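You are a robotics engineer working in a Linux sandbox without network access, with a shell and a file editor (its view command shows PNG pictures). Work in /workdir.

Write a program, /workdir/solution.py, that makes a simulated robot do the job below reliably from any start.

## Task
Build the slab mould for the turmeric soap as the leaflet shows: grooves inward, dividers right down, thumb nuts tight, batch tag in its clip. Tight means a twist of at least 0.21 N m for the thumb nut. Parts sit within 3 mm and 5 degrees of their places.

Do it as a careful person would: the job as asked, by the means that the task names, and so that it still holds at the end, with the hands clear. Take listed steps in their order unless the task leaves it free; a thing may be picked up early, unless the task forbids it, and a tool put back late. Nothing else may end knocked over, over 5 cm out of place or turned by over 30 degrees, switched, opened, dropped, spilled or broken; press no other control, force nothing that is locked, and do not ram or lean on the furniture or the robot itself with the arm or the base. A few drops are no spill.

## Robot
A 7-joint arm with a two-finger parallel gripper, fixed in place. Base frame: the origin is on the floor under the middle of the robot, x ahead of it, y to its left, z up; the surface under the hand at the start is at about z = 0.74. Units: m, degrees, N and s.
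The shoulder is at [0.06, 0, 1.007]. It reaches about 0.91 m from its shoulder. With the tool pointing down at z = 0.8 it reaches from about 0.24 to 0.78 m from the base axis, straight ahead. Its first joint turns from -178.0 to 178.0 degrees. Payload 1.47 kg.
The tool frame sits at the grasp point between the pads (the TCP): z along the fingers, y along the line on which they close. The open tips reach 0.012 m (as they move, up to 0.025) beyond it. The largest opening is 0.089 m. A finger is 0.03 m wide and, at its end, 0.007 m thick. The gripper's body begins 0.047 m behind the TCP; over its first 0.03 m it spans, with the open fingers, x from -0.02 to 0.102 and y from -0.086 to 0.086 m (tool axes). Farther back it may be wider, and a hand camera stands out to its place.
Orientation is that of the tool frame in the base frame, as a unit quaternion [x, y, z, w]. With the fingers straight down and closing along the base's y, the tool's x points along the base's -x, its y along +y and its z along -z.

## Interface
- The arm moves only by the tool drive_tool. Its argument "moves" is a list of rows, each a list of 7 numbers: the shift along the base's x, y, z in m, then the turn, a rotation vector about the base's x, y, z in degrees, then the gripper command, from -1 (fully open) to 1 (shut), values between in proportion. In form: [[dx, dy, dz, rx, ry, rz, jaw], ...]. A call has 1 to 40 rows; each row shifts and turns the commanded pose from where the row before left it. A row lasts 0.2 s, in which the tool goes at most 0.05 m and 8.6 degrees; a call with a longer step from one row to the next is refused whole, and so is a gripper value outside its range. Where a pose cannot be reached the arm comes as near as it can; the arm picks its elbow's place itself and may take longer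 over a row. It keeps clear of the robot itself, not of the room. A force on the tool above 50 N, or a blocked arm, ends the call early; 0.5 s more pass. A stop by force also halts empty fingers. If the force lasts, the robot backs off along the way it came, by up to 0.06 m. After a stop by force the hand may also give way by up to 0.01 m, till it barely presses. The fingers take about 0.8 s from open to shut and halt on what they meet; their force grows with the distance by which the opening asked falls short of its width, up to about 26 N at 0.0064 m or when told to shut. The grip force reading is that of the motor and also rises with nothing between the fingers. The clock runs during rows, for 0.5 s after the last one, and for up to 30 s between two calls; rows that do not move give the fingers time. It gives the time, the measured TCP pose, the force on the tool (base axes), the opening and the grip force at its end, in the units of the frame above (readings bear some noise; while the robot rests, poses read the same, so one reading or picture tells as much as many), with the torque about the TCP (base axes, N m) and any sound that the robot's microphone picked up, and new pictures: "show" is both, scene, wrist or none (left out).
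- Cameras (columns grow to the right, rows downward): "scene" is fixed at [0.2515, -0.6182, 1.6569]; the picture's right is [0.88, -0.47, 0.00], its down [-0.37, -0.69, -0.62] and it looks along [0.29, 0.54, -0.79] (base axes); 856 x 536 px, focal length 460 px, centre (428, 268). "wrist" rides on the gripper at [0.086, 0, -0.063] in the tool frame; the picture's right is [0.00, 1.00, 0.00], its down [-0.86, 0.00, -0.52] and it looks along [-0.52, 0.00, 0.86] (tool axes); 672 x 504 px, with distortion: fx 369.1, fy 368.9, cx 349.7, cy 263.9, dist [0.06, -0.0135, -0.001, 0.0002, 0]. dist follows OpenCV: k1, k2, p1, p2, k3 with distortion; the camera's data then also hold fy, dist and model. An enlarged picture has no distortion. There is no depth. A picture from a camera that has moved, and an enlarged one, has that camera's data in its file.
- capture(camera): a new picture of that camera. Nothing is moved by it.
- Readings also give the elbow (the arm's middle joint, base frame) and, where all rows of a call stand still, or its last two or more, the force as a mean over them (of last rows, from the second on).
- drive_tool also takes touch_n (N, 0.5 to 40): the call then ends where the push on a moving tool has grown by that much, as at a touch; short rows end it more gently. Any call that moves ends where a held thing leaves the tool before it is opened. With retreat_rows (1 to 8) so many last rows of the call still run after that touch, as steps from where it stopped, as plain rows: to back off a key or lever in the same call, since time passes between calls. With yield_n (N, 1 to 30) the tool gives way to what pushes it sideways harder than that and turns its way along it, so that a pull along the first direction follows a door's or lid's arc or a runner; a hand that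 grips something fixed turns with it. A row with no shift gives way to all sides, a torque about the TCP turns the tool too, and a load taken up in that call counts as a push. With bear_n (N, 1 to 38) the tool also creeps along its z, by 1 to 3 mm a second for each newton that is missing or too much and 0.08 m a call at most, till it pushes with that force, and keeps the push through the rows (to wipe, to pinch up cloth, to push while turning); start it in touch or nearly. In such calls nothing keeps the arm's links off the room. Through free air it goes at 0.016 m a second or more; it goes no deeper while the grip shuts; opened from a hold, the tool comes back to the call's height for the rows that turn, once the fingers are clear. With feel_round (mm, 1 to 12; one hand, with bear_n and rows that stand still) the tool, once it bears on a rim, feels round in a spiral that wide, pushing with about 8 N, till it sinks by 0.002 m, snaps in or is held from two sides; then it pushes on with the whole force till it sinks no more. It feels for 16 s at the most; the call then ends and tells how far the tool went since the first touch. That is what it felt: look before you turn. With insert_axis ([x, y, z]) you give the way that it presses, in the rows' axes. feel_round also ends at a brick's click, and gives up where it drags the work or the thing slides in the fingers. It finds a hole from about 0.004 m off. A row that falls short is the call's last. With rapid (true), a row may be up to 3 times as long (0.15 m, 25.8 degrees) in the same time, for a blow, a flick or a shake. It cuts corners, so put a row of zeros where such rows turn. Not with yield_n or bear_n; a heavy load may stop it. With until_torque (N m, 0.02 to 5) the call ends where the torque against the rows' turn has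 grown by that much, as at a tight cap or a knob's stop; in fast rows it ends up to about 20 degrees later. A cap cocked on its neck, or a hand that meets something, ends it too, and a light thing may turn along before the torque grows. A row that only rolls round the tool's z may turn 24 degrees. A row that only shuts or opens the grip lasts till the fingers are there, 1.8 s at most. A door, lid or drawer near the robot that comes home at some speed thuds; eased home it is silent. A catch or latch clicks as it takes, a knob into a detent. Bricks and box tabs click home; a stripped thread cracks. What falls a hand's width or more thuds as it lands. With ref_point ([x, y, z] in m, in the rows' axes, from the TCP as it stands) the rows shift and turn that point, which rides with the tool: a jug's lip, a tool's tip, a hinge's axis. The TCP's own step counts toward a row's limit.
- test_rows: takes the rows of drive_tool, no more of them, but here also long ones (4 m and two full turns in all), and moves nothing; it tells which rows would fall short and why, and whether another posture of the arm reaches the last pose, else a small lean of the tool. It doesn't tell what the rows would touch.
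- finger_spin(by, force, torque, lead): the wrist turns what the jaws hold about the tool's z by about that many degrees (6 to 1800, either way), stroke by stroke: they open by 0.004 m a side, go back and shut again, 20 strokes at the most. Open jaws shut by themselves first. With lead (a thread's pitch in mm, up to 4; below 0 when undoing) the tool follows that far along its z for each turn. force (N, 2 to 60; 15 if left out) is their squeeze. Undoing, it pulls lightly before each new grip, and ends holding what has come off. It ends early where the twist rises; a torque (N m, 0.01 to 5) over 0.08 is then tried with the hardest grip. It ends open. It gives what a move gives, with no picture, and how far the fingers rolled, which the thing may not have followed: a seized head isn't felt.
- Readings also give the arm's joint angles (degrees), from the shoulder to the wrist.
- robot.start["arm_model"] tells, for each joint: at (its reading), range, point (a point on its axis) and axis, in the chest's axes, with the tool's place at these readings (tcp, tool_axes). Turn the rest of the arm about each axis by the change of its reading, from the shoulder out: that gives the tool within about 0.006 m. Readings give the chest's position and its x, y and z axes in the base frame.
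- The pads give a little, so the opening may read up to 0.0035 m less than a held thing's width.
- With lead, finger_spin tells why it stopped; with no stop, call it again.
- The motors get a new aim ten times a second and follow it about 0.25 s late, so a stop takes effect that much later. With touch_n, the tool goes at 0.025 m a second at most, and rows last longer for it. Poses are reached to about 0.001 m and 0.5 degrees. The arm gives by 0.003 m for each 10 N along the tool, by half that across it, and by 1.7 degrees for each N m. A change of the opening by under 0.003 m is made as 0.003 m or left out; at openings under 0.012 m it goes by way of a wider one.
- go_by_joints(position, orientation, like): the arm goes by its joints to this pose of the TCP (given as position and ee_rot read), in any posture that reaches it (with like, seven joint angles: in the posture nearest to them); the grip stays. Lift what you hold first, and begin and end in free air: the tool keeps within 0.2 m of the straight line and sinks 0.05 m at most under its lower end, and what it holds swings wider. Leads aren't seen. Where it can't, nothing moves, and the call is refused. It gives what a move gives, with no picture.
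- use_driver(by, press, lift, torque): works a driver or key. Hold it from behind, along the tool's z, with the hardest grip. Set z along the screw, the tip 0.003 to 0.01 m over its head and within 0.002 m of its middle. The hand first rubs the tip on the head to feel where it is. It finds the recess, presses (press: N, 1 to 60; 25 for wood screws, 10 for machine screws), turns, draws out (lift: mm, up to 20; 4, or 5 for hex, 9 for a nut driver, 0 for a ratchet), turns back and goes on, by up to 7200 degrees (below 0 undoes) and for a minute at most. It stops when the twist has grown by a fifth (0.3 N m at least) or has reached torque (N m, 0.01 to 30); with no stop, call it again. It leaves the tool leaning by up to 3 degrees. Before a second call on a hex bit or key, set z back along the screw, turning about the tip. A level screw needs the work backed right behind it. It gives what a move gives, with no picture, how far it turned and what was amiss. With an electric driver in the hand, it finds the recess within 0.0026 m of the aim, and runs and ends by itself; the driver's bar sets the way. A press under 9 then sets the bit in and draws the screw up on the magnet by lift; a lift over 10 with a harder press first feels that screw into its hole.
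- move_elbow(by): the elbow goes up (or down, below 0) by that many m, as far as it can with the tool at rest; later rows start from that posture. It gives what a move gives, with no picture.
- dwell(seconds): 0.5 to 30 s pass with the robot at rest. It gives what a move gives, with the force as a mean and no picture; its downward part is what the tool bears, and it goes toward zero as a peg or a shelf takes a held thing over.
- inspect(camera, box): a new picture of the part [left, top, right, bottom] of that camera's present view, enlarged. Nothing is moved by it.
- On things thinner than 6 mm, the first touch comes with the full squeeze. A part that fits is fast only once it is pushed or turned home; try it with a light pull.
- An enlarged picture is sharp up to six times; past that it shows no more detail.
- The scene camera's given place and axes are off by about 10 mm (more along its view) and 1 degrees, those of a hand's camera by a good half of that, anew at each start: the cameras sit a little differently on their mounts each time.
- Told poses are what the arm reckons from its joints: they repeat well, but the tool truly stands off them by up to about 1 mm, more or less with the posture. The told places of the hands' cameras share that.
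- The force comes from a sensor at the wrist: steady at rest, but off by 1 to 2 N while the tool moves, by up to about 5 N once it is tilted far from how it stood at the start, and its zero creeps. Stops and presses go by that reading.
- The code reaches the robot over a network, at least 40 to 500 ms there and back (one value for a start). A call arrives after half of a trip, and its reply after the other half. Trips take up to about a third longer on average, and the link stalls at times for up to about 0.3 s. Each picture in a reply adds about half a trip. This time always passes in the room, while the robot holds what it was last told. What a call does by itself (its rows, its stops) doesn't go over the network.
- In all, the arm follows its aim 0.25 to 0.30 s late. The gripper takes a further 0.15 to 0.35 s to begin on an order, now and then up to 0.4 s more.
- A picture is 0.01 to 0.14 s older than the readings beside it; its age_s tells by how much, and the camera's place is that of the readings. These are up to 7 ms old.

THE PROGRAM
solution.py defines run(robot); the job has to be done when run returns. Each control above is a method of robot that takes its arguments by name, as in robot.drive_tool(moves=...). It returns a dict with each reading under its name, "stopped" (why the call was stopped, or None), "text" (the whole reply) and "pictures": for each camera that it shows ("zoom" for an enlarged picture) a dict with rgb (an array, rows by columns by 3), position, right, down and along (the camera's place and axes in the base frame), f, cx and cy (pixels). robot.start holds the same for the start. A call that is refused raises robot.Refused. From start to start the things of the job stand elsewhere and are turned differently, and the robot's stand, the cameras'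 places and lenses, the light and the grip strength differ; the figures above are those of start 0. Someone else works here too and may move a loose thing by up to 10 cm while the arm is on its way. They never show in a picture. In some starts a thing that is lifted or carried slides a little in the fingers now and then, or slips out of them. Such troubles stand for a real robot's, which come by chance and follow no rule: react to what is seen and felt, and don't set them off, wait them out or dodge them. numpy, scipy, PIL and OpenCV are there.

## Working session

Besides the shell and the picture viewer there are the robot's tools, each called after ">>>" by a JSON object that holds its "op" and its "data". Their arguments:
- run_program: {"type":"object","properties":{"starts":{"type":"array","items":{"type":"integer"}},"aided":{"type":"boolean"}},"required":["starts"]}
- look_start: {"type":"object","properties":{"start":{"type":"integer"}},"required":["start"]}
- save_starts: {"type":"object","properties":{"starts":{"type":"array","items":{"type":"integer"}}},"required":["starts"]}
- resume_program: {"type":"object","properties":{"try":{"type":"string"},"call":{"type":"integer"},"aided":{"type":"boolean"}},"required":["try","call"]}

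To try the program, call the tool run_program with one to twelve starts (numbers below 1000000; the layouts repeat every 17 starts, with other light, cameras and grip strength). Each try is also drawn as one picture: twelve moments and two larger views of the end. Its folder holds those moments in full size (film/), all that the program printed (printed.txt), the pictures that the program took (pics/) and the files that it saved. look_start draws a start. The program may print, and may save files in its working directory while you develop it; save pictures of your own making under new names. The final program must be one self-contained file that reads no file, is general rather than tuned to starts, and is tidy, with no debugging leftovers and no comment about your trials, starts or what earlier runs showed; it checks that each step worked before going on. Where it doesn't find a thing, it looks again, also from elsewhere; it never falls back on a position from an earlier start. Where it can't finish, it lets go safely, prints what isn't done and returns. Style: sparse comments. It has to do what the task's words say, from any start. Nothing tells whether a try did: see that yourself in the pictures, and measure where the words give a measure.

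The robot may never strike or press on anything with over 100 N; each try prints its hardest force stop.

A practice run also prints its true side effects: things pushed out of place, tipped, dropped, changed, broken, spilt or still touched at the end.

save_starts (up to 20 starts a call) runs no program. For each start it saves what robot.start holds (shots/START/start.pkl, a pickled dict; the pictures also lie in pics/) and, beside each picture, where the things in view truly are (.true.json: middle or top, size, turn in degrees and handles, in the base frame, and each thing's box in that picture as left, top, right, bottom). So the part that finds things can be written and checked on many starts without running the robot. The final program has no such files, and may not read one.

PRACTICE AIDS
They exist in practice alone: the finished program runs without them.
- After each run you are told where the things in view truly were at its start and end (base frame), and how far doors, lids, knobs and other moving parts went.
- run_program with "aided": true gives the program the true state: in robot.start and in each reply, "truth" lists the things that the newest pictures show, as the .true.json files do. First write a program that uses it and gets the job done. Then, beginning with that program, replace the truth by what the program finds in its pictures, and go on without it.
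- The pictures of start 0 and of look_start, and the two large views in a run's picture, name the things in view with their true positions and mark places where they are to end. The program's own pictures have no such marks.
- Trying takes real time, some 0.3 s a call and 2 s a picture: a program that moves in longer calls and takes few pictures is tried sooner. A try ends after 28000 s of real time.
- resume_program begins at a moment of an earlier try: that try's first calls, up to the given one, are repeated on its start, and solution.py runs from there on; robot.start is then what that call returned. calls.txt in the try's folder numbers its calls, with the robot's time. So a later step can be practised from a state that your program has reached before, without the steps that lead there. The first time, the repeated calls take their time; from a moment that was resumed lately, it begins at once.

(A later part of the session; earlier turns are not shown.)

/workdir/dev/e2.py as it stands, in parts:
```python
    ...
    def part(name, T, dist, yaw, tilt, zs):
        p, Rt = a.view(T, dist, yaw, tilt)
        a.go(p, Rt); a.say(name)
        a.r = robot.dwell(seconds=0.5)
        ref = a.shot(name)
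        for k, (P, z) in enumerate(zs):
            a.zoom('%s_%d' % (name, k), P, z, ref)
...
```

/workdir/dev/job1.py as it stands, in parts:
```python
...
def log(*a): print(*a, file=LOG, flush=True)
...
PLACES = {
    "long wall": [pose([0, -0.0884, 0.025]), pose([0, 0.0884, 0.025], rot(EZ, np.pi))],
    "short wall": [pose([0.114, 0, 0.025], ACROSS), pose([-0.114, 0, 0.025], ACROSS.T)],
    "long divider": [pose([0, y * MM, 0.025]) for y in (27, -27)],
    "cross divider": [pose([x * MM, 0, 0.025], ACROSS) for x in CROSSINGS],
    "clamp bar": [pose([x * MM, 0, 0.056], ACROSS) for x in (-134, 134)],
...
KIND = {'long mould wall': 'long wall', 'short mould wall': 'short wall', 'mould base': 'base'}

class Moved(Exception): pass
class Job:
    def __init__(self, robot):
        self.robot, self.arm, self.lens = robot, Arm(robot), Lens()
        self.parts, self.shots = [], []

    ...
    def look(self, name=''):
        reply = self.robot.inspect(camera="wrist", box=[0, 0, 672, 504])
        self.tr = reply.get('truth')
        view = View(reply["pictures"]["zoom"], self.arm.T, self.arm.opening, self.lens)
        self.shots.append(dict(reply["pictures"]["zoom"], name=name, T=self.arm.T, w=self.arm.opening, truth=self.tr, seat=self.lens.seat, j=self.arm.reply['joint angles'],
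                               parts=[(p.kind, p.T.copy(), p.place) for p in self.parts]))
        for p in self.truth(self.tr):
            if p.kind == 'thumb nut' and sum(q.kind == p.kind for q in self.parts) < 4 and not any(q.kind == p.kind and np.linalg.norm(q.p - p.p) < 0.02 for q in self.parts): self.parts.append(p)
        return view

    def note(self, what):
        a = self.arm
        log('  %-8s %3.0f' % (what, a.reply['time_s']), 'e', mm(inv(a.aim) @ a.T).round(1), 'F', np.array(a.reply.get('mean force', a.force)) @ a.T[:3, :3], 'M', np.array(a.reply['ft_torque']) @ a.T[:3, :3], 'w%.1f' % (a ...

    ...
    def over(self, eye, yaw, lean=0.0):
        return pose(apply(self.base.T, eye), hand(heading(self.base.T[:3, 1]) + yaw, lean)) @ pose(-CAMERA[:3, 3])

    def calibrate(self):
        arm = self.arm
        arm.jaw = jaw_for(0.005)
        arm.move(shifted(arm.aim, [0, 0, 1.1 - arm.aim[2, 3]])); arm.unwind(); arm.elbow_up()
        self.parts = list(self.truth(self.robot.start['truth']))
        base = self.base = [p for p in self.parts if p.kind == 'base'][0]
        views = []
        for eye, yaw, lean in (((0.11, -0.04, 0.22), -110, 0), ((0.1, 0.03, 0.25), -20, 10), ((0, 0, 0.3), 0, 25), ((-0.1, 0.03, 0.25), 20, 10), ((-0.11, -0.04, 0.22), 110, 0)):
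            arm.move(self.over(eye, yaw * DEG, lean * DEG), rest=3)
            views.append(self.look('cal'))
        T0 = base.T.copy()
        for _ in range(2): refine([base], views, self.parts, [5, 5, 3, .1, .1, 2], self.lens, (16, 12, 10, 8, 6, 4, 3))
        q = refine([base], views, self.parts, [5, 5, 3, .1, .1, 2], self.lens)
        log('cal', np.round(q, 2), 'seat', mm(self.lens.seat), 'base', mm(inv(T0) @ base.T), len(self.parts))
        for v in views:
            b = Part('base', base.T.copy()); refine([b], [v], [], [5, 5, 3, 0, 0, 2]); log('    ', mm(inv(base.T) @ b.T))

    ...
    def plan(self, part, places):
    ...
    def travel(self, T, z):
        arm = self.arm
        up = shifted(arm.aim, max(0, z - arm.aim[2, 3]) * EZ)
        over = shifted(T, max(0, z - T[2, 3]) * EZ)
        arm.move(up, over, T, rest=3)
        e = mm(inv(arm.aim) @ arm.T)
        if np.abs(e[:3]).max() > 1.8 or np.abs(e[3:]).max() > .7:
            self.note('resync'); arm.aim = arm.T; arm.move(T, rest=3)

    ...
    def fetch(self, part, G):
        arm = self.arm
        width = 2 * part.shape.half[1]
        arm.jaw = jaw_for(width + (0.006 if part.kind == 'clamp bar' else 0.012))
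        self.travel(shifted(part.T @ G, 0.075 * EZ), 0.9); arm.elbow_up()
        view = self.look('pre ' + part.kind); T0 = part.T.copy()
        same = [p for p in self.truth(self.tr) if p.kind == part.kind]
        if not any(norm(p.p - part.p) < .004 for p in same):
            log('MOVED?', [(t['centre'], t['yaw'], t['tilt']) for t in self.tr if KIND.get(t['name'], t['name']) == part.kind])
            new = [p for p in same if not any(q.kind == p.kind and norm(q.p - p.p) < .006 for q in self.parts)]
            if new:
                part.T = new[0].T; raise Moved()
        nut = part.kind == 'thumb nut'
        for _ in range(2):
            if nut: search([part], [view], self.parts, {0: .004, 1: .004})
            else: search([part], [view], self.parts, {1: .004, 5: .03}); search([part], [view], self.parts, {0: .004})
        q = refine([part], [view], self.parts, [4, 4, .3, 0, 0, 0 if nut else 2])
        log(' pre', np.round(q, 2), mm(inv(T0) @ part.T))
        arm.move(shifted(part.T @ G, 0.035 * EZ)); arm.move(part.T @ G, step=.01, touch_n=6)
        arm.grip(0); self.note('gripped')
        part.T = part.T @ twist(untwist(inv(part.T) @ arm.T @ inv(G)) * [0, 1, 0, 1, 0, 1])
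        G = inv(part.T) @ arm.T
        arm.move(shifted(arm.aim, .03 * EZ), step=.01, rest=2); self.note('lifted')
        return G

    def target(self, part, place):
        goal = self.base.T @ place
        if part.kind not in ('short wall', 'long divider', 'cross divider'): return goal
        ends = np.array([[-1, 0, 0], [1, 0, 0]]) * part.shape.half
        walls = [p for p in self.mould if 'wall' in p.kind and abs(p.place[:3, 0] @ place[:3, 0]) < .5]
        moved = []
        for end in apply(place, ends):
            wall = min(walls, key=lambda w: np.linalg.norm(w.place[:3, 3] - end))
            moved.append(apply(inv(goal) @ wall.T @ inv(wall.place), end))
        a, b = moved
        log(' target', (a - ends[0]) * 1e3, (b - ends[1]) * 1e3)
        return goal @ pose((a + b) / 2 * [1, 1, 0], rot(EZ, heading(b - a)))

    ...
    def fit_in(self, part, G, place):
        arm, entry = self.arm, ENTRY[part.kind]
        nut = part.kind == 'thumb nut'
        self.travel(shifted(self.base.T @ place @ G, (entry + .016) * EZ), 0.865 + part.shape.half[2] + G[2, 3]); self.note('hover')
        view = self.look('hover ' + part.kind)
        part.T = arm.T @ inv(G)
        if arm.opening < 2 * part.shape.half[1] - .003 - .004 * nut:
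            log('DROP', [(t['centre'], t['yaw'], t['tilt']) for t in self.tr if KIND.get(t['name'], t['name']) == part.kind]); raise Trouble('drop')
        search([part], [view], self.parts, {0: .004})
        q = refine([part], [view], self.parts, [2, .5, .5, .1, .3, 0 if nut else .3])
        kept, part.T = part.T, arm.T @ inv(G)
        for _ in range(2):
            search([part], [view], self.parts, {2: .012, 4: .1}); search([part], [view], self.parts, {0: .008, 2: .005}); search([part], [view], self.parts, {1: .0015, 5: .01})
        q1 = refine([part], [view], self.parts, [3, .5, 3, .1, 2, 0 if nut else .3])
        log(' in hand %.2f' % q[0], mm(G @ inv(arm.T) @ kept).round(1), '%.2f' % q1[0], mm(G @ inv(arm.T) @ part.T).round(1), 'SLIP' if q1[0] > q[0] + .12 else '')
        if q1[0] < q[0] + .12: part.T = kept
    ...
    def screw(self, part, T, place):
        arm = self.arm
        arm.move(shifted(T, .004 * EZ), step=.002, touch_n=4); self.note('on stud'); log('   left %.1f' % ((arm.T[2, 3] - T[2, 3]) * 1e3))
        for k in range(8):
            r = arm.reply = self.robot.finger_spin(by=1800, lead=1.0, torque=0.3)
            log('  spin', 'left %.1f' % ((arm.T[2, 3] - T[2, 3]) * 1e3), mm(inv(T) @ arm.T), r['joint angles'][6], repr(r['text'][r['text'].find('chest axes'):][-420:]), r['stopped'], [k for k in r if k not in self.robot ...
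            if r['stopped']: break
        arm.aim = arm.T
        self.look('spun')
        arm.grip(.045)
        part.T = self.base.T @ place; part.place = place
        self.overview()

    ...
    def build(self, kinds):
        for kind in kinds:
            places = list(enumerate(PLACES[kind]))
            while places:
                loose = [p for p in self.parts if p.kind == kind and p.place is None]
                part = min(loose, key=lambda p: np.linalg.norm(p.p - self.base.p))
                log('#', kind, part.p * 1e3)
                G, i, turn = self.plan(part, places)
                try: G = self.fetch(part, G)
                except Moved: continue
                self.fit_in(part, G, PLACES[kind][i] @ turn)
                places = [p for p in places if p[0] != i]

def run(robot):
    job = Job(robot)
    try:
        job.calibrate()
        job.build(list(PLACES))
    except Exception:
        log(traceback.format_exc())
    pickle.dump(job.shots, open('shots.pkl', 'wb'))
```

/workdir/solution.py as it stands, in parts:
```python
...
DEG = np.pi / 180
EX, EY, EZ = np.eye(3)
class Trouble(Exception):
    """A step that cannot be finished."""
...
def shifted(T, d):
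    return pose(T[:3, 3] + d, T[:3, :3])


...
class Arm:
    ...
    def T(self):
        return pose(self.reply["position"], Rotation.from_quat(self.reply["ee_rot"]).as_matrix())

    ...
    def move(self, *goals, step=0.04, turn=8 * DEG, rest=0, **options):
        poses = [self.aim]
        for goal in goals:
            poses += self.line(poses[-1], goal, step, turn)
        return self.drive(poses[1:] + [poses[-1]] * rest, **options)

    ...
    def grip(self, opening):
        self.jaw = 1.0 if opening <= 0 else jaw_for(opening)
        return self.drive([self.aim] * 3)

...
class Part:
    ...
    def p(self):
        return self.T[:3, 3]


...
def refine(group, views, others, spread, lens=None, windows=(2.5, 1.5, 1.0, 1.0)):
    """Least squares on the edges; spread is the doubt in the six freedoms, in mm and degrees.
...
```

View /tmp/m.png

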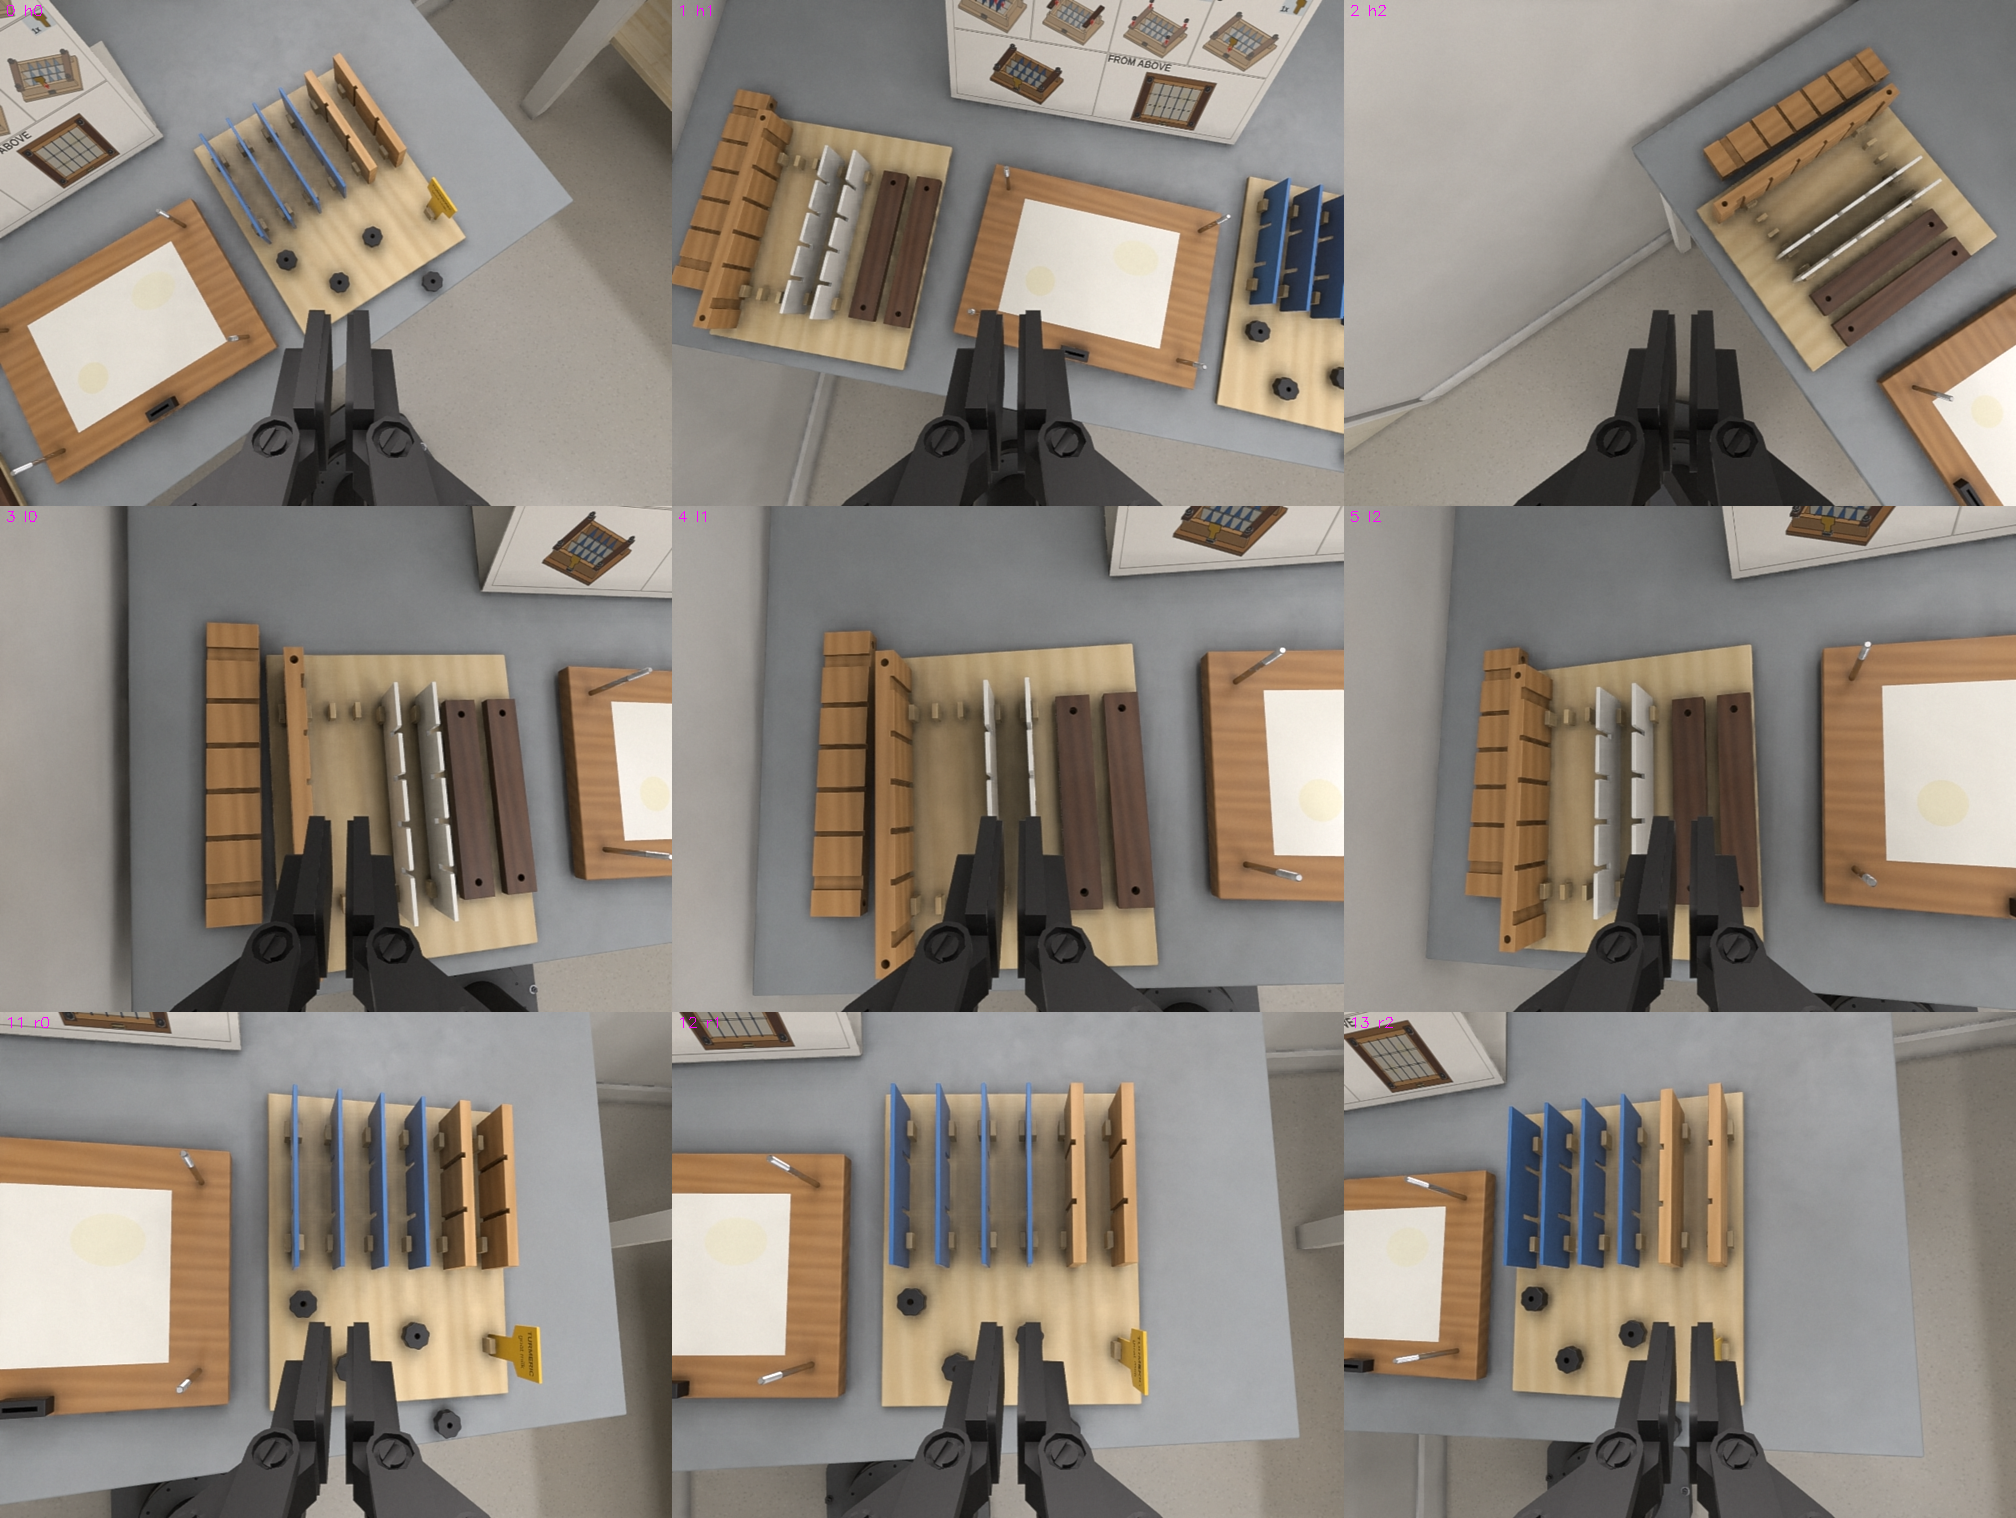

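```bash
cd /workdir && cp dev/job1.py dev/job2.py && python - <<'E'
s=open('dev/job2.py').read()
# stats: log every stop, carry on after a drop
s=s.replace("""        arm.move(up, over, T, rest=3)
""","""        t0 = arm.reply['time_s']; p0 = arm.T[:3, 3]
        stop = arm.move(up, over, T, rest=3)
        if stop: log('  STOP', stop[:60], 'dt %.1f' % (arm.reply['time_s'] - t0), 'moved', (arm.T[:3, 3] - p0) * 1e3)
        if stop and 'held' in stop: raise Dropped()
""")
s=s.replace("class Moved(Exception): pass","class Moved(Exception): pass\nclass Dropped(Exception): pass")
s=s.replace("raise Trouble('drop')","raise Dropped()")
s=s.replace("""        arm.move(shifted(arm.aim, .03 * EZ), step=.01, rest=2); self.note('lifted')
""","""        if abs(arm.opening - width) > .004:
            log('EMPTY GRIP'); arm.grip(width + .012); arm.move(shifted(arm.aim, .07 * EZ)); raise Moved()
        stop = arm.move(shifted(arm.aim, .03 * EZ), step=.01, rest=2, touch_n=12); self.note('lifted')
        if stop and 'held' in stop: log('  STOP at lift', (arm.T[2, 3] - (part.T @ G)[2, 3]) * 1e3); raise Dropped()
""")
s=s.replace("""        for k in range(8):
            r = arm.reply = self.robot.finger_spin(by=1800, lead=1.0, torque=0.3)""","""        for k in range(1):
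            r = arm.reply = self.robot.finger_spin(by=360, lead=1.5, torque=0.3)""")
s=s.replace("""            if p.kind == 'thumb nut' and sum(q.kind == p.kind for q in self.parts) < 4 and not any(""","""            if p.p[2] < .8 and name in ('cal', 'survey') and not any(""")
s=s.replace("""                loose = [p for p in self.parts if p.kind == kind and p.place is None]
""","""                loose = [p for p in self.parts if p.kind == kind and p.place is None]
                if not loose: break
""")
s=s.replace("""                G, i, turn = self.plan(part, places)
                try: G = self.fetch(part, G)
                except Moved: continue
                self.fit_in(part, G, PLACES[kind][i] @ turn)
""","""                try:
                    G, i, turn = self.plan(part, places)
                    G = self.fetch(part, G)
                    self.fit_in(part, G, PLACES[kind][i] @ turn)
                except Moved:
                    self.moves += 1
                    if self.moves > 4: self.parts.remove(part)
                    continue
                except Dropped:
                    a = self.arm; a.aim = a.T; at = a.T[:3, 3]
                    a.move(shifted(a.aim, .08 * EZ), rest=3); self.look('dropped')
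                    log('DROPPED', kind, 'hand', at * 1e3, [(t['centre'], t['yaw'], t['tilt']) for t in self.tr if KIND.get(t['name'], t['name']) == part.kind])
                    self.parts.remove(part); continue
                except Trouble as e:
                    log('TROUBLE', e)
                    if 'reach' not in str(e): raise
                    self.parts.remove(part); continue
""")
s=s.replace("self.parts, self.shots = [], []","self.parts, self.shots, self.moves = [], [], 0")
s=s.replace("""        T0 = base.T.copy()
        for _ in range(2): refine([base]""","""        arm.move(self.over((.3, -.05, .33), 0, 25 * DEG), rest=3); self.look('survey')
        T0 = base.T.copy()
        for _ in range(2): refine([base]""")
s=s.replace("""        if part.kind not in ('short wall', 'long divider', 'cross divider'): return goal
""","""        if part.kind not in ('short wall', 'long divider', 'cross divider') or sum('wall' in p.kind for p in self.mould) < (2 if 'wall' in part.kind else 4): return goal
""")
open('dev/job2.py','w').write(s)
E
cat src/*.py dev/job2.py > solution.py && python -c "import ast;ast.parse(open('solution.py').read())"
```

```text
(no output)
```

>>> {"op": "run_program", "data": {"starts": [35,39,42,46,47,52,56,59,63,64,34,36], "aided": true}}

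```text
start 35: the program ran to its end; ended at 637 s after 301 calls; force stops 0; side effects: none; picture: runs/012_start35/film.png
truly, at the start (base frame, m): mould base middle [0.511, 0.102, 0.786], turned -90.0 degrees; short mould wall middle [0.544, -0.294, 0.773], turned -7.0 degrees; long divider middle [0.489, 0.463, 0.773], turned 6.0 degrees; clamp bar middle [0.497, 0.381, 0.754], turned -84.0 degrees; long mould wall middle [0.479, 0.557, 0.773], turned -174.0 degrees; long mould wall middle [0.484, 0.507, 0.773], turned -174.0 degrees; long divider middle [0.492, 0.425, 0.773], turned 6.0 degrees; clamp bar middle [0.502, 0.334, 0.754], turned -84.0 degrees; short mould wall middle [0.538, -0.34, 0.773], turned -7.0 degrees; cross divider middle [0.565, -0.128, 0.773], turned -7.0 degrees; cross divider middle [0.56, -0.169, 0.773], turned -7.0 degrees; cross divider middle [0.554, -0.21, 0.773], turned -7.0 degrees; batch tag middle [0.374, -0.319, 0.789], turned -7.0 degrees; cross divider middle [0.549, -0.251, 0.773], turned -7.0 degrees; thumb nut middle [0.431, -0.112, 0.756], turned -97.0 degrees; thumb nut middle [0.363, -0.118, 0.756], turned -59.0 degrees
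truly, at the end (base frame, m): mould base middle [0.511, 0.102, 0.786], turned -90.0 degrees; short mould wall middle [0.51, -0.011, 0.785], turned 0.0 degrees; long divider middle [0.538, 0.103, 0.785], turned 90.0 degrees; clamp bar middle [0.51, -0.032, 0.816], turned -90.0 degrees; long mould wall middle [0.599, 0.103, 0.785], turned 90.0 degrees; long mould wall middle [0.422, 0.103, 0.785], turned -90.0 degrees; long divider middle [0.484, 0.103, 0.785], turned 90.0 degrees; clamp bar middle [0.511, 0.236, 0.816], turned -90.0 degrees; short mould wall middle [0.511, 0.218, 0.785], turned 180.0 degrees; cross divider middle [0.51, 0.037, 0.785], turned 0.0 degrees; cross divider middle [0.511, 0.081, 0.785], turned 0.0 degrees; cross divider middle [0.51, 0.125, 0.785], turned 0.0 degrees; batch tag middle [0.412, 0.111, 0.815], turned -90.0 degrees; cross divider middle [0.511, 0.169, 0.785], turned 0.0 degrees; thumb nut middle [0.423, 0.237, 0.836], turned -45.0 degrees; thumb nut middle [0.598, -0.032, 0.836], turned -49.0 degrees

start 39: the program ran to its end; ended at 615 s after 303 calls; force stops 0; side effects: none; picture: runs/012_start39/film.png
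truly, at the start (base frame, m): mould base middle [0.477, 0.013, 0.786], turned -93.0 degrees; short mould wall middle [0.564, -0.395, 0.773], turned -1.0 degrees; long divider middle [0.485, 0.344, 0.773], turned 0.0 degrees; clamp bar middle [0.485, 0.262, 0.754], turned -90.0 degrees; long mould wall middle [0.605, 0.514, 0.765], turned -175.0 degrees; long mould wall middle [0.485, 0.388, 0.773], turned 180.0 degrees; long divider middle [0.485, 0.306, 0.773], turned 0.0 degrees; clamp bar middle [0.485, 0.214, 0.754], turned -90.0 degrees; short mould wall middle [0.563, -0.441, 0.773], turned -1.0 degrees; cross divider middle [0.566, -0.228, 0.773], turned -1.0 degrees; cross divider middle [0.565, -0.269, 0.773], turned -1.0 degrees; cross divider middle [0.565, -0.31, 0.773], turned -1.0 degrees; batch tag middle [0.398, -0.439, 0.789], turned -1.0 degrees; cross divider middle [0.564, -0.351, 0.773], turned -1.0 degrees; thumb nut middle [0.431, -0.226, 0.756], turned -91.0 degrees; thumb nut middle [0.371, -0.271, 0.756], turned -24.0 degrees
truly, at the end (base frame, m): mould base middle [0.477, 0.013, 0.786], turned -93.0 degrees; short mould wall middle [0.472, -0.101, 0.785], turned -3.0 degrees; long divider middle [0.451, 0.014, 0.785], turned 87.0 degrees; clamp bar middle [0.471, -0.12, 0.816], turned -93.0 degrees; long mould wall middle [0.566, 0.01, 0.785], turned 87.0 degrees; long mould wall middle [0.389, 0.017, 0.785], turned -93.0 degrees; long divider middle [0.505, 0.012, 0.785], turned 87.0 degrees; clamp bar middle [0.483, 0.146, 0.816], turned -93.0 degrees; short mould wall middle [0.482, 0.127, 0.785], turned 178.0 degrees; cross divider middle [0.48, 0.079, 0.785], turned -2.0 degrees; cross divider middle [0.478, 0.036, 0.785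], turned -2.0 degrees; cross divider middle [0.477, -0.009, 0.785], turned -2.0 degrees; batch tag middle [0.371, 0.017, 0.801], turned -93.0 degrees; cross divider middle [0.474, -0.053, 0.785], turned -2.0 degrees; thumb nut middle [0.559, -0.125, 0.836], turned -45.0 degrees; thumb nut middle [0.571, 0.143, 0.835], turned -3.0 degrees

start 42: the program ran to its end; ended at 589 s after 282 calls; force stops 0; side effects: none; picture: runs/012_start42/film.png
truly, at the start (base frame, m): mould base middle [0.616, 0.006, 0.786], turned -92.0 degrees; short mould wall middle [0.645, -0.395, 0.773], turned -3.0 degrees; long divider middle [0.585, 0.344, 0.773], turned 0.0 degrees; clamp bar middle [0.585, 0.262, 0.754], turned -90.0 degrees; long mould wall middle [0.585, 0.438, 0.773], turned 180.0 degrees; long mould wall middle [0.62, 0.53, 0.765], turned -19.0 degrees; long divider middle [0.585, 0.306, 0.773], turned 0.0 degrees; clamp bar middle [0.585, 0.214, 0.754], turned -90.0 degrees; short mould wall middle [0.643, -0.441, 0.773], turned -3.0 degrees; cross divider middle [0.653, -0.229, 0.773], turned -3.0 degrees; cross divider middle [0.651, -0.27, 0.773], turned -3.0 degrees; cross divider middle [0.649, -0.311, 0.773], turned -3.0 degrees; batch tag middle [0.478, -0.433, 0.789], turned -3.0 degrees; cross divider middle [0.647, -0.351, 0.773], turned -3.0 degrees; thumb nut middle [0.518, -0.222, 0.756], turned -93.0 degrees; thumb nut middle [0.47, -0.272, 0.756], turned -93.0 degrees
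truly, at the end (base frame, m): mould base middle [0.616, 0.006, 0.786], turned -92.0 degrees; short mould wall middle [0.612, -0.108, 0.785], turned -2.0 degrees; long divider middle [0.589, 0.007, 0.785], turned 88.0 degrees; clamp bar middle [0.61, -0.128, 0.816], turned -92.0 degrees; long mould wall middle [0.527, 0.009, 0.785], turned -93.0 degrees; long mould wall middle [0.62, 0.53, 0.765], turned -19.0 degrees; long divider middle [0.643, 0.005, 0.785], turned 88.0 degrees; clamp bar middle [0.621, 0.14, 0.816], turned -92.0 degrees; short mould wall middle [0.621, 0.12, 0.785], turned 177.0 degrees; cross divider middle [0.619, 0.072, 0.785], turned -2.0 degrees; cross divider middle [0.617, 0.028, 0.785], turned -2.0 degrees; cross divider middle [0.616, -0.016, 0.785], turned -2.0 degrees; batch tag middle [0.506, 0.01, 0.801], turned -92.0 degrees; cross divider middle [0.613, -0.061, 0.785], turned -2.0 degrees; thumb nut middle [0.533, 0.143, 0.836], turned -47.0 degrees; thumb nut middle [0.709, 0.136, 0.835], turned -47.0 degrees

start 46: the program ran to its end; ended at 573 s after 301 calls; force stops 0; side effects: none; picture: runs/012_start46/film.png
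truly, at the start (base frame, m): mould base middle [0.547, 0.059, 0.786], turned -87.0 degrees; short mould wall middle [0.602, -0.357, 0.773], turned -1.0 degrees; long divider middle [0.535, 0.394, 0.773], turned 0.0 degrees; clamp bar middle [0.535, 0.312, 0.754], turned -90.0 degrees; long mould wall middle [0.543, 0.578, 0.77], turned 146.0 degrees; long mould wall middle [0.535, 0.438, 0.773], turned -180.0 degrees; long divider middle [0.535, 0.356, 0.773], turned 0.0 degrees; clamp bar middle [0.535, 0.264, 0.754], turned -90.0 degrees; short mould wall middle [0.601, -0.403, 0.773], turned -1.0 degrees; cross divider middle [0.605, -0.19, 0.773], turned -1.0 degrees; cross divider middle [0.604, -0.231, 0.773], turned -1.0 degrees; cross divider middle [0.604, -0.272, 0.773], turned -1.0 degrees; batch tag middle [0.436, -0.4, 0.789], turned -1.0 degrees; cross divider middle [0.603, -0.313, 0.773], turned -1.0 degrees; thumb nut middle [0.442, -0.17, 0.756], turned -127.0 degrees; thumb nut middle [0.424, -0.239, 0.756], turned -91.0 degrees
truly, at the end (base frame, m): mould base middle [0.547, 0.059, 0.786], turned -87.0 degrees; short mould wall middle [0.554, -0.055, 0.785], turned 3.0 degrees; long divider middle [0.52, 0.058, 0.785], turned 93.0 degrees; clamp bar middle [0.555, -0.075, 0.816], turned -87.0 degrees; long mould wall middle [0.543, 0.578, 0.77], turned 146.0 degrees; long mould wall middle [0.458, 0.054, 0.785], turned -87.0 degrees; long divider middle [0.574, 0.061, 0.785], turned 93.0 degrees; clamp bar middle [0.54, 0.192, 0.816], turned -87.0 degrees; short mould wall middle [0.541, 0.174, 0.785], turned -177.0 degrees; cross divider middle [0.544, 0.125, 0.785], turned 3.0 degrees; cross divider middle [0.546, 0.081, 0.785],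 turned 3.0 degrees; cross divider middle [0.549, 0.037, 0.785], turned 3.0 degrees; batch tag middle [0.433, 0.053, 0.801], turned -87.0 degrees; cross divider middle [0.551, -0.006, 0.785], turned 3.0 degrees; thumb nut middle [0.642, -0.07, 0.836], turned -87.0 degrees; thumb nut middle [0.531, -0.232, 0.761], turned 94.0 degrees

start 47: the program ran to its end; ended at 548 s after 281 calls; force stops 0; side effects: none; picture: runs/012_start47/film.png
truly, at the start (base frame, m): mould base middle [0.492, 0.158, 0.786], turned -87.0 degrees; short mould wall middle [0.561, -0.238, 0.773], turned 3.0 degrees; long divider middle [0.494, 0.516, 0.773], turned 4.0 degrees; clamp bar middle [0.5, 0.434, 0.754], turned -86.0 degrees; long mould wall middle [0.487, 0.609, 0.773], turned -176.0 degrees; long mould wall middle [0.491, 0.559, 0.773], turned -176.0 degrees; long divider middle [0.497, 0.478, 0.773], turned 4.0 degrees; clamp bar middle [0.504, 0.386, 0.754], turned -86.0 degrees; short mould wall middle [0.563, -0.283, 0.773], turned 3.0 degrees; cross divider middle [0.552, -0.071, 0.773], turned 3.0 degrees; cross divider middle [0.554, -0.112, 0.773], turned 3.0 degrees; cross divider middle [0.556, -0.153, 0.773], turned 3.0 degrees; batch tag middle [0.398, -0.292, 0.789], turned 3.0 degrees; cross divider middle [0.559, -0.194, 0.773], turned 3.0 degrees; thumb nut middle [0.435, -0.074, 0.756], turned -75.0 degrees; thumb nut middle [0.397, -0.125, 0.756], turned 122.0 degrees
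truly, at the end (base frame, m): mould base middle [0.493, 0.159, 0.786], turned -87.0 degrees; short mould wall middle [0.5, 0.045, 0.785], turned 3.0 degrees; long divider middle [0.52, 0.161, 0.785], turned 93.0 degrees; clamp bar middle [0.501, 0.025, 0.816], turned -87.0 degrees; long mould wall middle [0.581, 0.164, 0.785], turned 93.0 degrees; long mould wall middle [0.404, 0.154, 0.785], turned -87.0 degrees; long divider middle [0.466, 0.158, 0.785], turned 93.0 degrees; clamp bar middle [0.485, 0.292, 0.816], turned -87.0 degrees; short mould wall middle [0.486, 0.273, 0.785], turned -177.0 degrees; cross divider middle [0.497, 0.093, 0.785], turned 3.0 degrees; cross divider middle [0.494, 0.137, 0.785], turned 3.0 degrees; cross divider middle [0.594, -0.1, 0.773], turned 3.0 degrees; batch tag middle [0.386, 0.153, 0.801], turned -87.0 degrees; cross divider middle [0.489, 0.225, 0.785], turned 3.0 degrees; thumb nut middle [0.589, 0.031, 0.836], turned -53.0 degrees; thumb nut middle [0.437, -0.062, 0.756], turned 119.0 degrees

start 52: the program ran to its end; ended at 718 s after 299 calls; force stops 0; side effects: none; picture: runs/012_start52/film.png
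truly, at the start (base frame, m): mould base middle [0.511, 0.102, 0.786], turned -90.0 degrees; short mould wall middle [0.544, -0.294, 0.773], turned -7.0 degrees; long divider middle [0.489, 0.463, 0.773], turned 6.0 degrees; clamp bar middle [0.497, 0.381, 0.754], turned -84.0 degrees; long mould wall middle [0.479, 0.557, 0.773], turned -174.0 degrees; long mould wall middle [0.484, 0.507, 0.773], turned -174.0 degrees; long divider middle [0.492, 0.425, 0.773], turned 6.0 degrees; clamp bar middle [0.502, 0.334, 0.754], turned -84.0 degrees; short mould wall middle [0.538, -0.34, 0.773], turned -7.0 degrees; cross divider middle [0.565, -0.128, 0.773], turned -7.0 degrees; cross divider middle [0.56, -0.169, 0.773], turned -7.0 degrees; cross divider middle [0.554, -0.21, 0.773], turned -7.0 degrees; batch tag middle [0.374, -0.319, 0.789], turned -7.0 degrees; cross divider middle [0.549, -0.251, 0.773], turned -7.0 degrees; thumb nut middle [0.431, -0.112, 0.756], turned -97.0 degrees; thumb nut middle [0.363, -0.118, 0.756], turned -59.0 degrees
truly, at the end (base frame, m): mould base middle [0.511, 0.102, 0.786], turned -90.0 degrees; short mould wall middle [0.51, -0.011, 0.785], turned 0.0 degrees; long divider middle [0.538, 0.102, 0.785], turned 90.0 degrees; clamp bar middle [0.509, -0.031, 0.816], turned -90.0 degrees; long mould wall middle [0.599, 0.102, 0.785], turned 90.0 degrees; long mould wall middle [0.422, 0.103, 0.785], turned -90.0 degrees; long divider middle [0.484, 0.102, 0.785], turned 90.0 degrees; clamp bar middle [0.511, 0.236, 0.816], turned -90.0 degrees; short mould wall middle [0.512, 0.217, 0.785], turned 180.0 degrees; cross divider middle [0.511, 0.036, 0.785], turned 0.0 degrees; cross divider middle [0.51, 0.08, 0.785],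 turned 0.0 degrees; cross divider middle [0.511, 0.125, 0.785], turned 0.0 degrees; batch tag middle [0.405, 0.102, 0.801], turned -90.0 degrees; cross divider middle [0.511, 0.168, 0.785], turned 0.0 degrees; thumb nut middle [0.423, 0.237, 0.836], turned -47.0 degrees; thumb nut middle [0.598, -0.032, 0.836], turned -45.0 degrees

start 56: the program ran to its end; ended at 599 s after 303 calls; force stops 0; side effects: none; picture: runs/012_start56/film.png
truly, at the start (base frame, m): mould base middle [0.477, 0.013, 0.786], turned -93.0 degrees; short mould wall middle [0.564, -0.395, 0.773], turned -1.0 degrees; long divider middle [0.485, 0.344, 0.773], turned 0.0 degrees; clamp bar middle [0.485, 0.262, 0.754], turned -90.0 degrees; long mould wall middle [0.605, 0.514, 0.765], turned -175.0 degrees; long mould wall middle [0.485, 0.388, 0.773], turned 180.0 degrees; long divider middle [0.485, 0.306, 0.773], turned 0.0 degrees; clamp bar middle [0.485, 0.214, 0.754], turned -90.0 degrees; short mould wall middle [0.563, -0.441, 0.773], turned -1.0 degrees; cross divider middle [0.566, -0.228, 0.773], turned -1.0 degrees; cross divider middle [0.565, -0.269, 0.773], turned -1.0 degrees; cross divider middle [0.565, -0.31, 0.773], turned -1.0 degrees; batch tag middle [0.398, -0.439, 0.789], turned -1.0 degrees; cross divider middle [0.564, -0.351, 0.773], turned -1.0 degrees; thumb nut middle [0.431, -0.226, 0.756], turned -91.0 degrees; thumb nut middle [0.371, -0.271, 0.756], turned -24.0 degrees
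truly, at the end (base frame, m): mould base middle [0.477, 0.013, 0.786], turned -93.0 degrees; short mould wall middle [0.472, -0.1, 0.785], turned -3.0 degrees; long divider middle [0.504, 0.012, 0.785], turned 87.0 degrees; clamp bar middle [0.471, -0.12, 0.816], turned -92.0 degrees; long mould wall middle [0.566, 0.008, 0.785], turned 87.0 degrees; long mould wall middle [0.389, 0.018, 0.785], turned -93.0 degrees; long divider middle [0.45, 0.015, 0.785], turned 87.0 degrees; clamp bar middle [0.484, 0.147, 0.816], turned -92.0 degrees; short mould wall middle [0.483, 0.128, 0.785], turned 177.0 degrees; cross divider middle [0.481, 0.08, 0.785], turned -3.0 degrees; cross divider middle [0.479, 0.036, 0.785], turned -3.0 degrees; cross divider middle [0.476, -0.009, 0.785], turned -3.0 degrees; batch tag middle [0.367, 0.018, 0.801], turned -93.0 degrees; cross divider middle [0.474, -0.053, 0.785], turned -3.0 degrees; thumb nut middle [0.559, -0.125, 0.836], turned -63.0 degrees; thumb nut middle [0.383, -0.117, 0.836], turned -3.0 degrees

start 59: the program ran to its end; ended at 635 s after 278 calls; force stops 0; side effects: none; picture: runs/012_start59/film.png
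truly, at the start (base frame, m): mould base middle [0.616, 0.006, 0.786], turned -92.0 degrees; short mould wall middle [0.645, -0.395, 0.773], turned -3.0 degrees; long divider middle [0.585, 0.344, 0.773], turned 0.0 degrees; clamp bar middle [0.585, 0.262, 0.754], turned -90.0 degrees; long mould wall middle [0.585, 0.438, 0.773], turned 180.0 degrees; long mould wall middle [0.62, 0.53, 0.765], turned -19.0 degrees; long divider middle [0.585, 0.306, 0.773], turned 0.0 degrees; clamp bar middle [0.585, 0.214, 0.754], turned -90.0 degrees; short mould wall middle [0.643, -0.441, 0.773], turned -3.0 degrees; cross divider middle [0.653, -0.229, 0.773], turned -3.0 degrees; cross divider middle [0.651, -0.27, 0.773], turned -3.0 degrees; cross divider middle [0.649, -0.311, 0.773], turned -3.0 degrees; batch tag middle [0.478, -0.433, 0.789], turned -3.0 degrees; cross divider middle [0.647, -0.351, 0.773], turned -3.0 degrees; thumb nut middle [0.518, -0.222, 0.756], turned -93.0 degrees; thumb nut middle [0.47, -0.272, 0.756], turned -93.0 degrees
truly, at the end (base frame, m): mould base middle [0.616, 0.006, 0.786], turned -92.0 degrees; short mould wall middle [0.613, -0.109, 0.785], turned -3.0 degrees; long divider middle [0.59, 0.007, 0.785], turned 88.0 degrees; clamp bar middle [0.61, -0.129, 0.816], turned -92.0 degrees; long mould wall middle [0.528, 0.009, 0.785], turned -93.0 degrees; long mould wall middle [0.62, 0.53, 0.765], turned -19.0 degrees; long divider middle [0.644, 0.004, 0.785], turned 88.0 degrees; clamp bar middle [0.622, 0.14, 0.816], turned -92.0 degrees; short mould wall middle [0.622, 0.12, 0.785], turned 178.0 degrees; cross divider middle [0.62, 0.072, 0.785], turned -3.0 degrees; cross divider middle [0.618, 0.027, 0.785], turned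 -3.0 degrees; cross divider middle [0.616, -0.017, 0.785], turned -3.0 degrees; batch tag middle [0.506, 0.01, 0.801], turned -93.0 degrees; cross divider middle [0.614, -0.06, 0.785], turned -3.0 degrees; thumb nut middle [0.756, 0.077, 0.748], turned 114.0 degrees; thumb nut middle [0.496, -0.329, 0.756], turned -116.0 degrees

start 63: the program ran to its end; ended at 78 s after 37 calls; force stops 0; side effects: slab side1 is still touched; picture: runs/012_start63/film.png
truly, at the start (base frame, m): mould base middle [0.547, 0.059, 0.786], turned -87.0 degrees; short mould wall middle [0.602, -0.357, 0.773], turned -1.0 degrees; long divider middle [0.535, 0.394, 0.773], turned 0.0 degrees; clamp bar middle [0.535, 0.312, 0.754], turned -90.0 degrees; long mould wall middle [0.544, 0.578, 0.77], turned 146.0 degrees; long mould wall middle [0.535, 0.438, 0.773], turned -180.0 degrees; long divider middle [0.535, 0.356, 0.773], turned 0.0 degrees; clamp bar middle [0.535, 0.264, 0.754], turned -90.0 degrees; short mould wall middle [0.601, -0.403, 0.773], turned -1.0 degrees; cross divider middle [0.605, -0.19, 0.773], turned -1.0 degrees; cross divider middle [0.604, -0.231, 0.773], turned -1.0 degrees; cross divider middle [0.603, -0.272, 0.773], turned -1.0 degrees; batch tag middle [0.436, -0.4, 0.789], turned -1.0 degrees; cross divider middle [0.603, -0.313, 0.773], turned -1.0 degrees; thumb nut middle [0.442, -0.17, 0.756], turned -127.0 degrees; thumb nut middle [0.424, -0.239, 0.756], turned -91.0 degrees
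truly, at the end (base frame, m): mould base middle [0.547, 0.059, 0.786], turned -87.0 degrees; short mould wall middle [0.602, -0.357, 0.773], turned -1.0 degrees; long mould wall middle [0.544, 0.578, 0.77], turned 146.0 degrees; long mould wall middle [0.46, 0.047, 0.858], turned -87.0 degrees; short mould wall middle [0.601, -0.403, 0.773], turned -1.0 degrees; cross divider middle [0.605, -0.19, 0.773], turned -1.0 degrees; cross divider middle [0.604, -0.231, 0.773], turned -1.0 degrees; cross divider middle [0.603, -0.272, 0.773], turned -1.0 degrees; batch tag middle [0.436, -0.4, 0.789], turned -1.0 degrees; cross divider middle [0.603, -0.313, 0.773], turned -1.0 degrees; thumb nut middle [0.442, -0.17, 0.756], turned -127.0 degrees; thumb nut middle [0.424, -0.239, 0.756], turned -91.0 degrees; thumb nut middle [0.468, -0.292, 0.756], turned -91.0 degrees; thumb nut middle [0.422, -0.343, 0.756], turned -91.0 degrees; long parts board middle [0.535, 0.38, 0.752], turned -90.0 degrees; short parts board middle [0.543, -0.294, 0.752], turned -91.0 degrees

start 64: the program ran to its end; ended at 652 s after 309 calls; force stops 0; side effects: none; picture: runs/012_start64/film.png
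truly, at the start (base frame, m): mould base middle [0.492, 0.157, 0.786], turned -87.0 degrees; short mould wall middle [0.561, -0.238, 0.773], turned 3.0 degrees; long divider middle [0.494, 0.515, 0.773], turned 4.0 degrees; clamp bar middle [0.501, 0.434, 0.754], turned -86.0 degrees; long mould wall middle [0.487, 0.609, 0.773], turned -176.0 degrees; long mould wall middle [0.491, 0.559, 0.773], turned -176.0 degrees; long divider middle [0.497, 0.478, 0.773], turned 4.0 degrees; clamp bar middle [0.504, 0.386, 0.754], turned -86.0 degrees; short mould wall middle [0.563, -0.284, 0.773], turned 3.0 degrees; cross divider middle [0.552, -0.071, 0.773], turned 3.0 degrees; cross divider middle [0.554, -0.112, 0.773], turned 3.0 degrees; cross divider middle [0.556, -0.153, 0.773], turned 3.0 degrees; batch tag middle [0.398, -0.292, 0.789], turned 3.0 degrees; cross divider middle [0.558, -0.194, 0.773], turned 3.0 degrees; thumb nut middle [0.435, -0.074, 0.756], turned -75.0 degrees; thumb nut middle [0.397, -0.125, 0.756], turned 122.0 degrees
truly, at the end (base frame, m): mould base middle [0.492, 0.157, 0.786], turned -87.0 degrees; short mould wall middle [0.498, 0.044, 0.785], turned 3.0 degrees; long divider middle [0.519, 0.159, 0.785], turned 93.0 degrees; clamp bar middle [0.499, 0.024, 0.816], turned -87.0 degrees; long mould wall middle [0.581, 0.162, 0.785], turned 93.0 degrees; long mould wall middle [0.404, 0.153, 0.785], turned -87.0 degrees; long divider middle [0.465, 0.156, 0.785], turned 93.0 degrees; clamp bar middle [0.486, 0.291, 0.816], turned -87.0 degrees; short mould wall middle [0.486, 0.272, 0.785], turned -177.0 degrees; cross divider middle [0.496, 0.092, 0.785], turned 3.0 degrees; cross divider middle [0.493, 0.136, 0.785], turned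 3.0 degrees; cross divider middle [0.491, 0.179, 0.785], turned 3.0 degrees; batch tag middle [0.378, 0.151, 0.801], turned -87.0 degrees; cross divider middle [0.488, 0.224, 0.785], turned 3.0 degrees; thumb nut middle [0.697, 0.085, 0.751], turned 114.0 degrees; thumb nut middle [0.411, 0.019, 0.835], turned 139.0 degrees

start 34: the program ran to its end; ended at 632 s after 302 calls; force stops 0; side effects: none; picture: runs/012_start34/film.png
truly, at the start (base frame, m): mould base middle [0.553, 0.003, 0.786], turned -89.0 degrees; short mould wall middle [0.647, -0.406, 0.773], turned -6.0 degrees; long divider middle [0.585, 0.344, 0.773], turned 0.0 degrees; clamp bar middle [0.585, 0.262, 0.754], turned -90.0 degrees; long mould wall middle [0.591, 0.536, 0.765], turned -17.0 degrees; long mould wall middle [0.585, 0.388, 0.773], turned 180.0 degrees; long divider middle [0.585, 0.306, 0.773], turned 0.0 degrees; clamp bar middle [0.585, 0.214, 0.754], turned -90.0 degrees; short mould wall middle [0.642, -0.452, 0.773], turned -6.0 degrees; cross divider middle [0.663, -0.24, 0.773], turned -6.0 degrees; cross divider middle [0.659, -0.281, 0.773], turned -6.0 degrees; cross divider middle [0.655, -0.322, 0.773], turned -6.0 degrees; batch tag middle [0.478, -0.436, 0.789], turned -6.0 degrees; cross divider middle [0.651, -0.362, 0.773], turned -6.0 degrees; thumb nut middle [0.528, -0.214, 0.756], turned -118.0 degrees; thumb nut middle [0.444, -0.253, 0.756], turned -143.0 degrees
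truly, at the end (base frame, m): mould base middle [0.553, 0.003, 0.786], turned -89.0 degrees; short mould wall middle [0.556, -0.11, 0.785], turned 1.0 degrees; long divider middle [0.527, 0.003, 0.785], turned -89.0 degrees; clamp bar middle [0.557, -0.13, 0.816], turned -89.0 degrees; long mould wall middle [0.465, 0.001, 0.785], turned -89.0 degrees; long mould wall middle [0.642, 0.006, 0.785], turned 91.0 degrees; long divider middle [0.581, 0.004, 0.785], turned -89.0 degrees; clamp bar middle [0.551, 0.138, 0.816], turned -89.0 degrees; short mould wall middle [0.552, 0.118, 0.785], turned -178.0 degrees; cross divider middle [0.553, 0.07, 0.785], turned 2.0 degrees; cross divider middle [0.553, 0.025, 0.785], turned 2.0 degrees; cross divider middle [0.554, -0.018, 0.785], turned 1.0 degrees; batch tag middle [0.443, 0.0, 0.801], turned -89.0 degrees; cross divider middle [0.555, -0.063, 0.785], turned 2.0 degrees; thumb nut middle [0.462, 0.135, 0.836], turned -45.0 degrees; thumb nut middle [0.638, 0.139, 0.836], turned -89.0 degrees

start 36: the program ran to its end; ended at 617 s after 300 calls; force stops 0; side effects: slab nut1 on the floor; picture: runs/012_start36/film.png
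truly, at the start (base frame, m): mould base middle [0.554, -0.002, 0.786], turned -87.0 degrees; short mould wall middle [0.606, -0.394, 0.773], turned 2.0 degrees; long divider middle [0.527, 0.357, 0.773], turned 1.0 degrees; clamp bar middle [0.529, 0.275, 0.754], turned -89.0 degrees; long mould wall middle [0.546, 0.522, 0.77], turned -21.0 degrees; long mould wall middle [0.39, 0.22, 0.773], turned -90.0 degrees; long divider middle [0.528, 0.319, 0.773], turned 1.0 degrees; clamp bar middle [0.53, 0.227, 0.754], turned -89.0 degrees; short mould wall middle [0.608, -0.44, 0.773], turned 2.0 degrees; cross divider middle [0.601, -0.227, 0.773], turned 2.0 degrees; cross divider middle [0.602, -0.268, 0.773], turned 2.0 degrees; cross divider middle [0.604, -0.309, 0.773], turned 2.0 degrees; batch tag middle [0.443, -0.446, 0.789], turned 2.0 degrees; cross divider middle [0.605, -0.35, 0.773], turned 2.0 degrees; thumb nut middle [0.466, -0.232, 0.756], turned -88.0 degrees; thumb nut middle [0.371, -0.262, 0.751], turned 113.0 degrees
truly, at the end (base frame, m): mould base middle [0.554, -0.002, 0.786], turned -87.0 degrees; short mould wall middle [0.56, -0.116, 0.785], turned 3.0 degrees; long divider middle [0.527, -0.004, 0.785], turned -87.0 degrees; clamp bar middle [0.559, -0.135, 0.816], turned -87.0 degrees; long mould wall middle [0.466, -0.006, 0.785], turned -87.0 degrees; long mould wall middle [0.642, 0.002, 0.785], turned 93.0 degrees; long divider middle [0.58, -0.001, 0.785], turned -87.0 degrees; clamp bar middle [0.548, 0.132, 0.816], turned -87.0 degrees; short mould wall middle [0.549, 0.112, 0.785], turned -177.0 degrees; cross divider middle [0.551, 0.063, 0.785], turned 3.0 degrees; cross divider middle [0.552, 0.02, 0.785], turned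 3.0 degrees; cross divider middle [0.555, -0.025, 0.785], turned 3.0 degrees; batch tag middle [0.444, -0.007, 0.801], turned -87.0 degrees; cross divider middle [0.556, -0.068, 0.785], turned 3.0 degrees; thumb nut middle [0.636, 0.136, 0.836], turned -42.0 degrees; thumb nut middle [-0.461, 0.524, 0.008], turned -69.0 degrees
```

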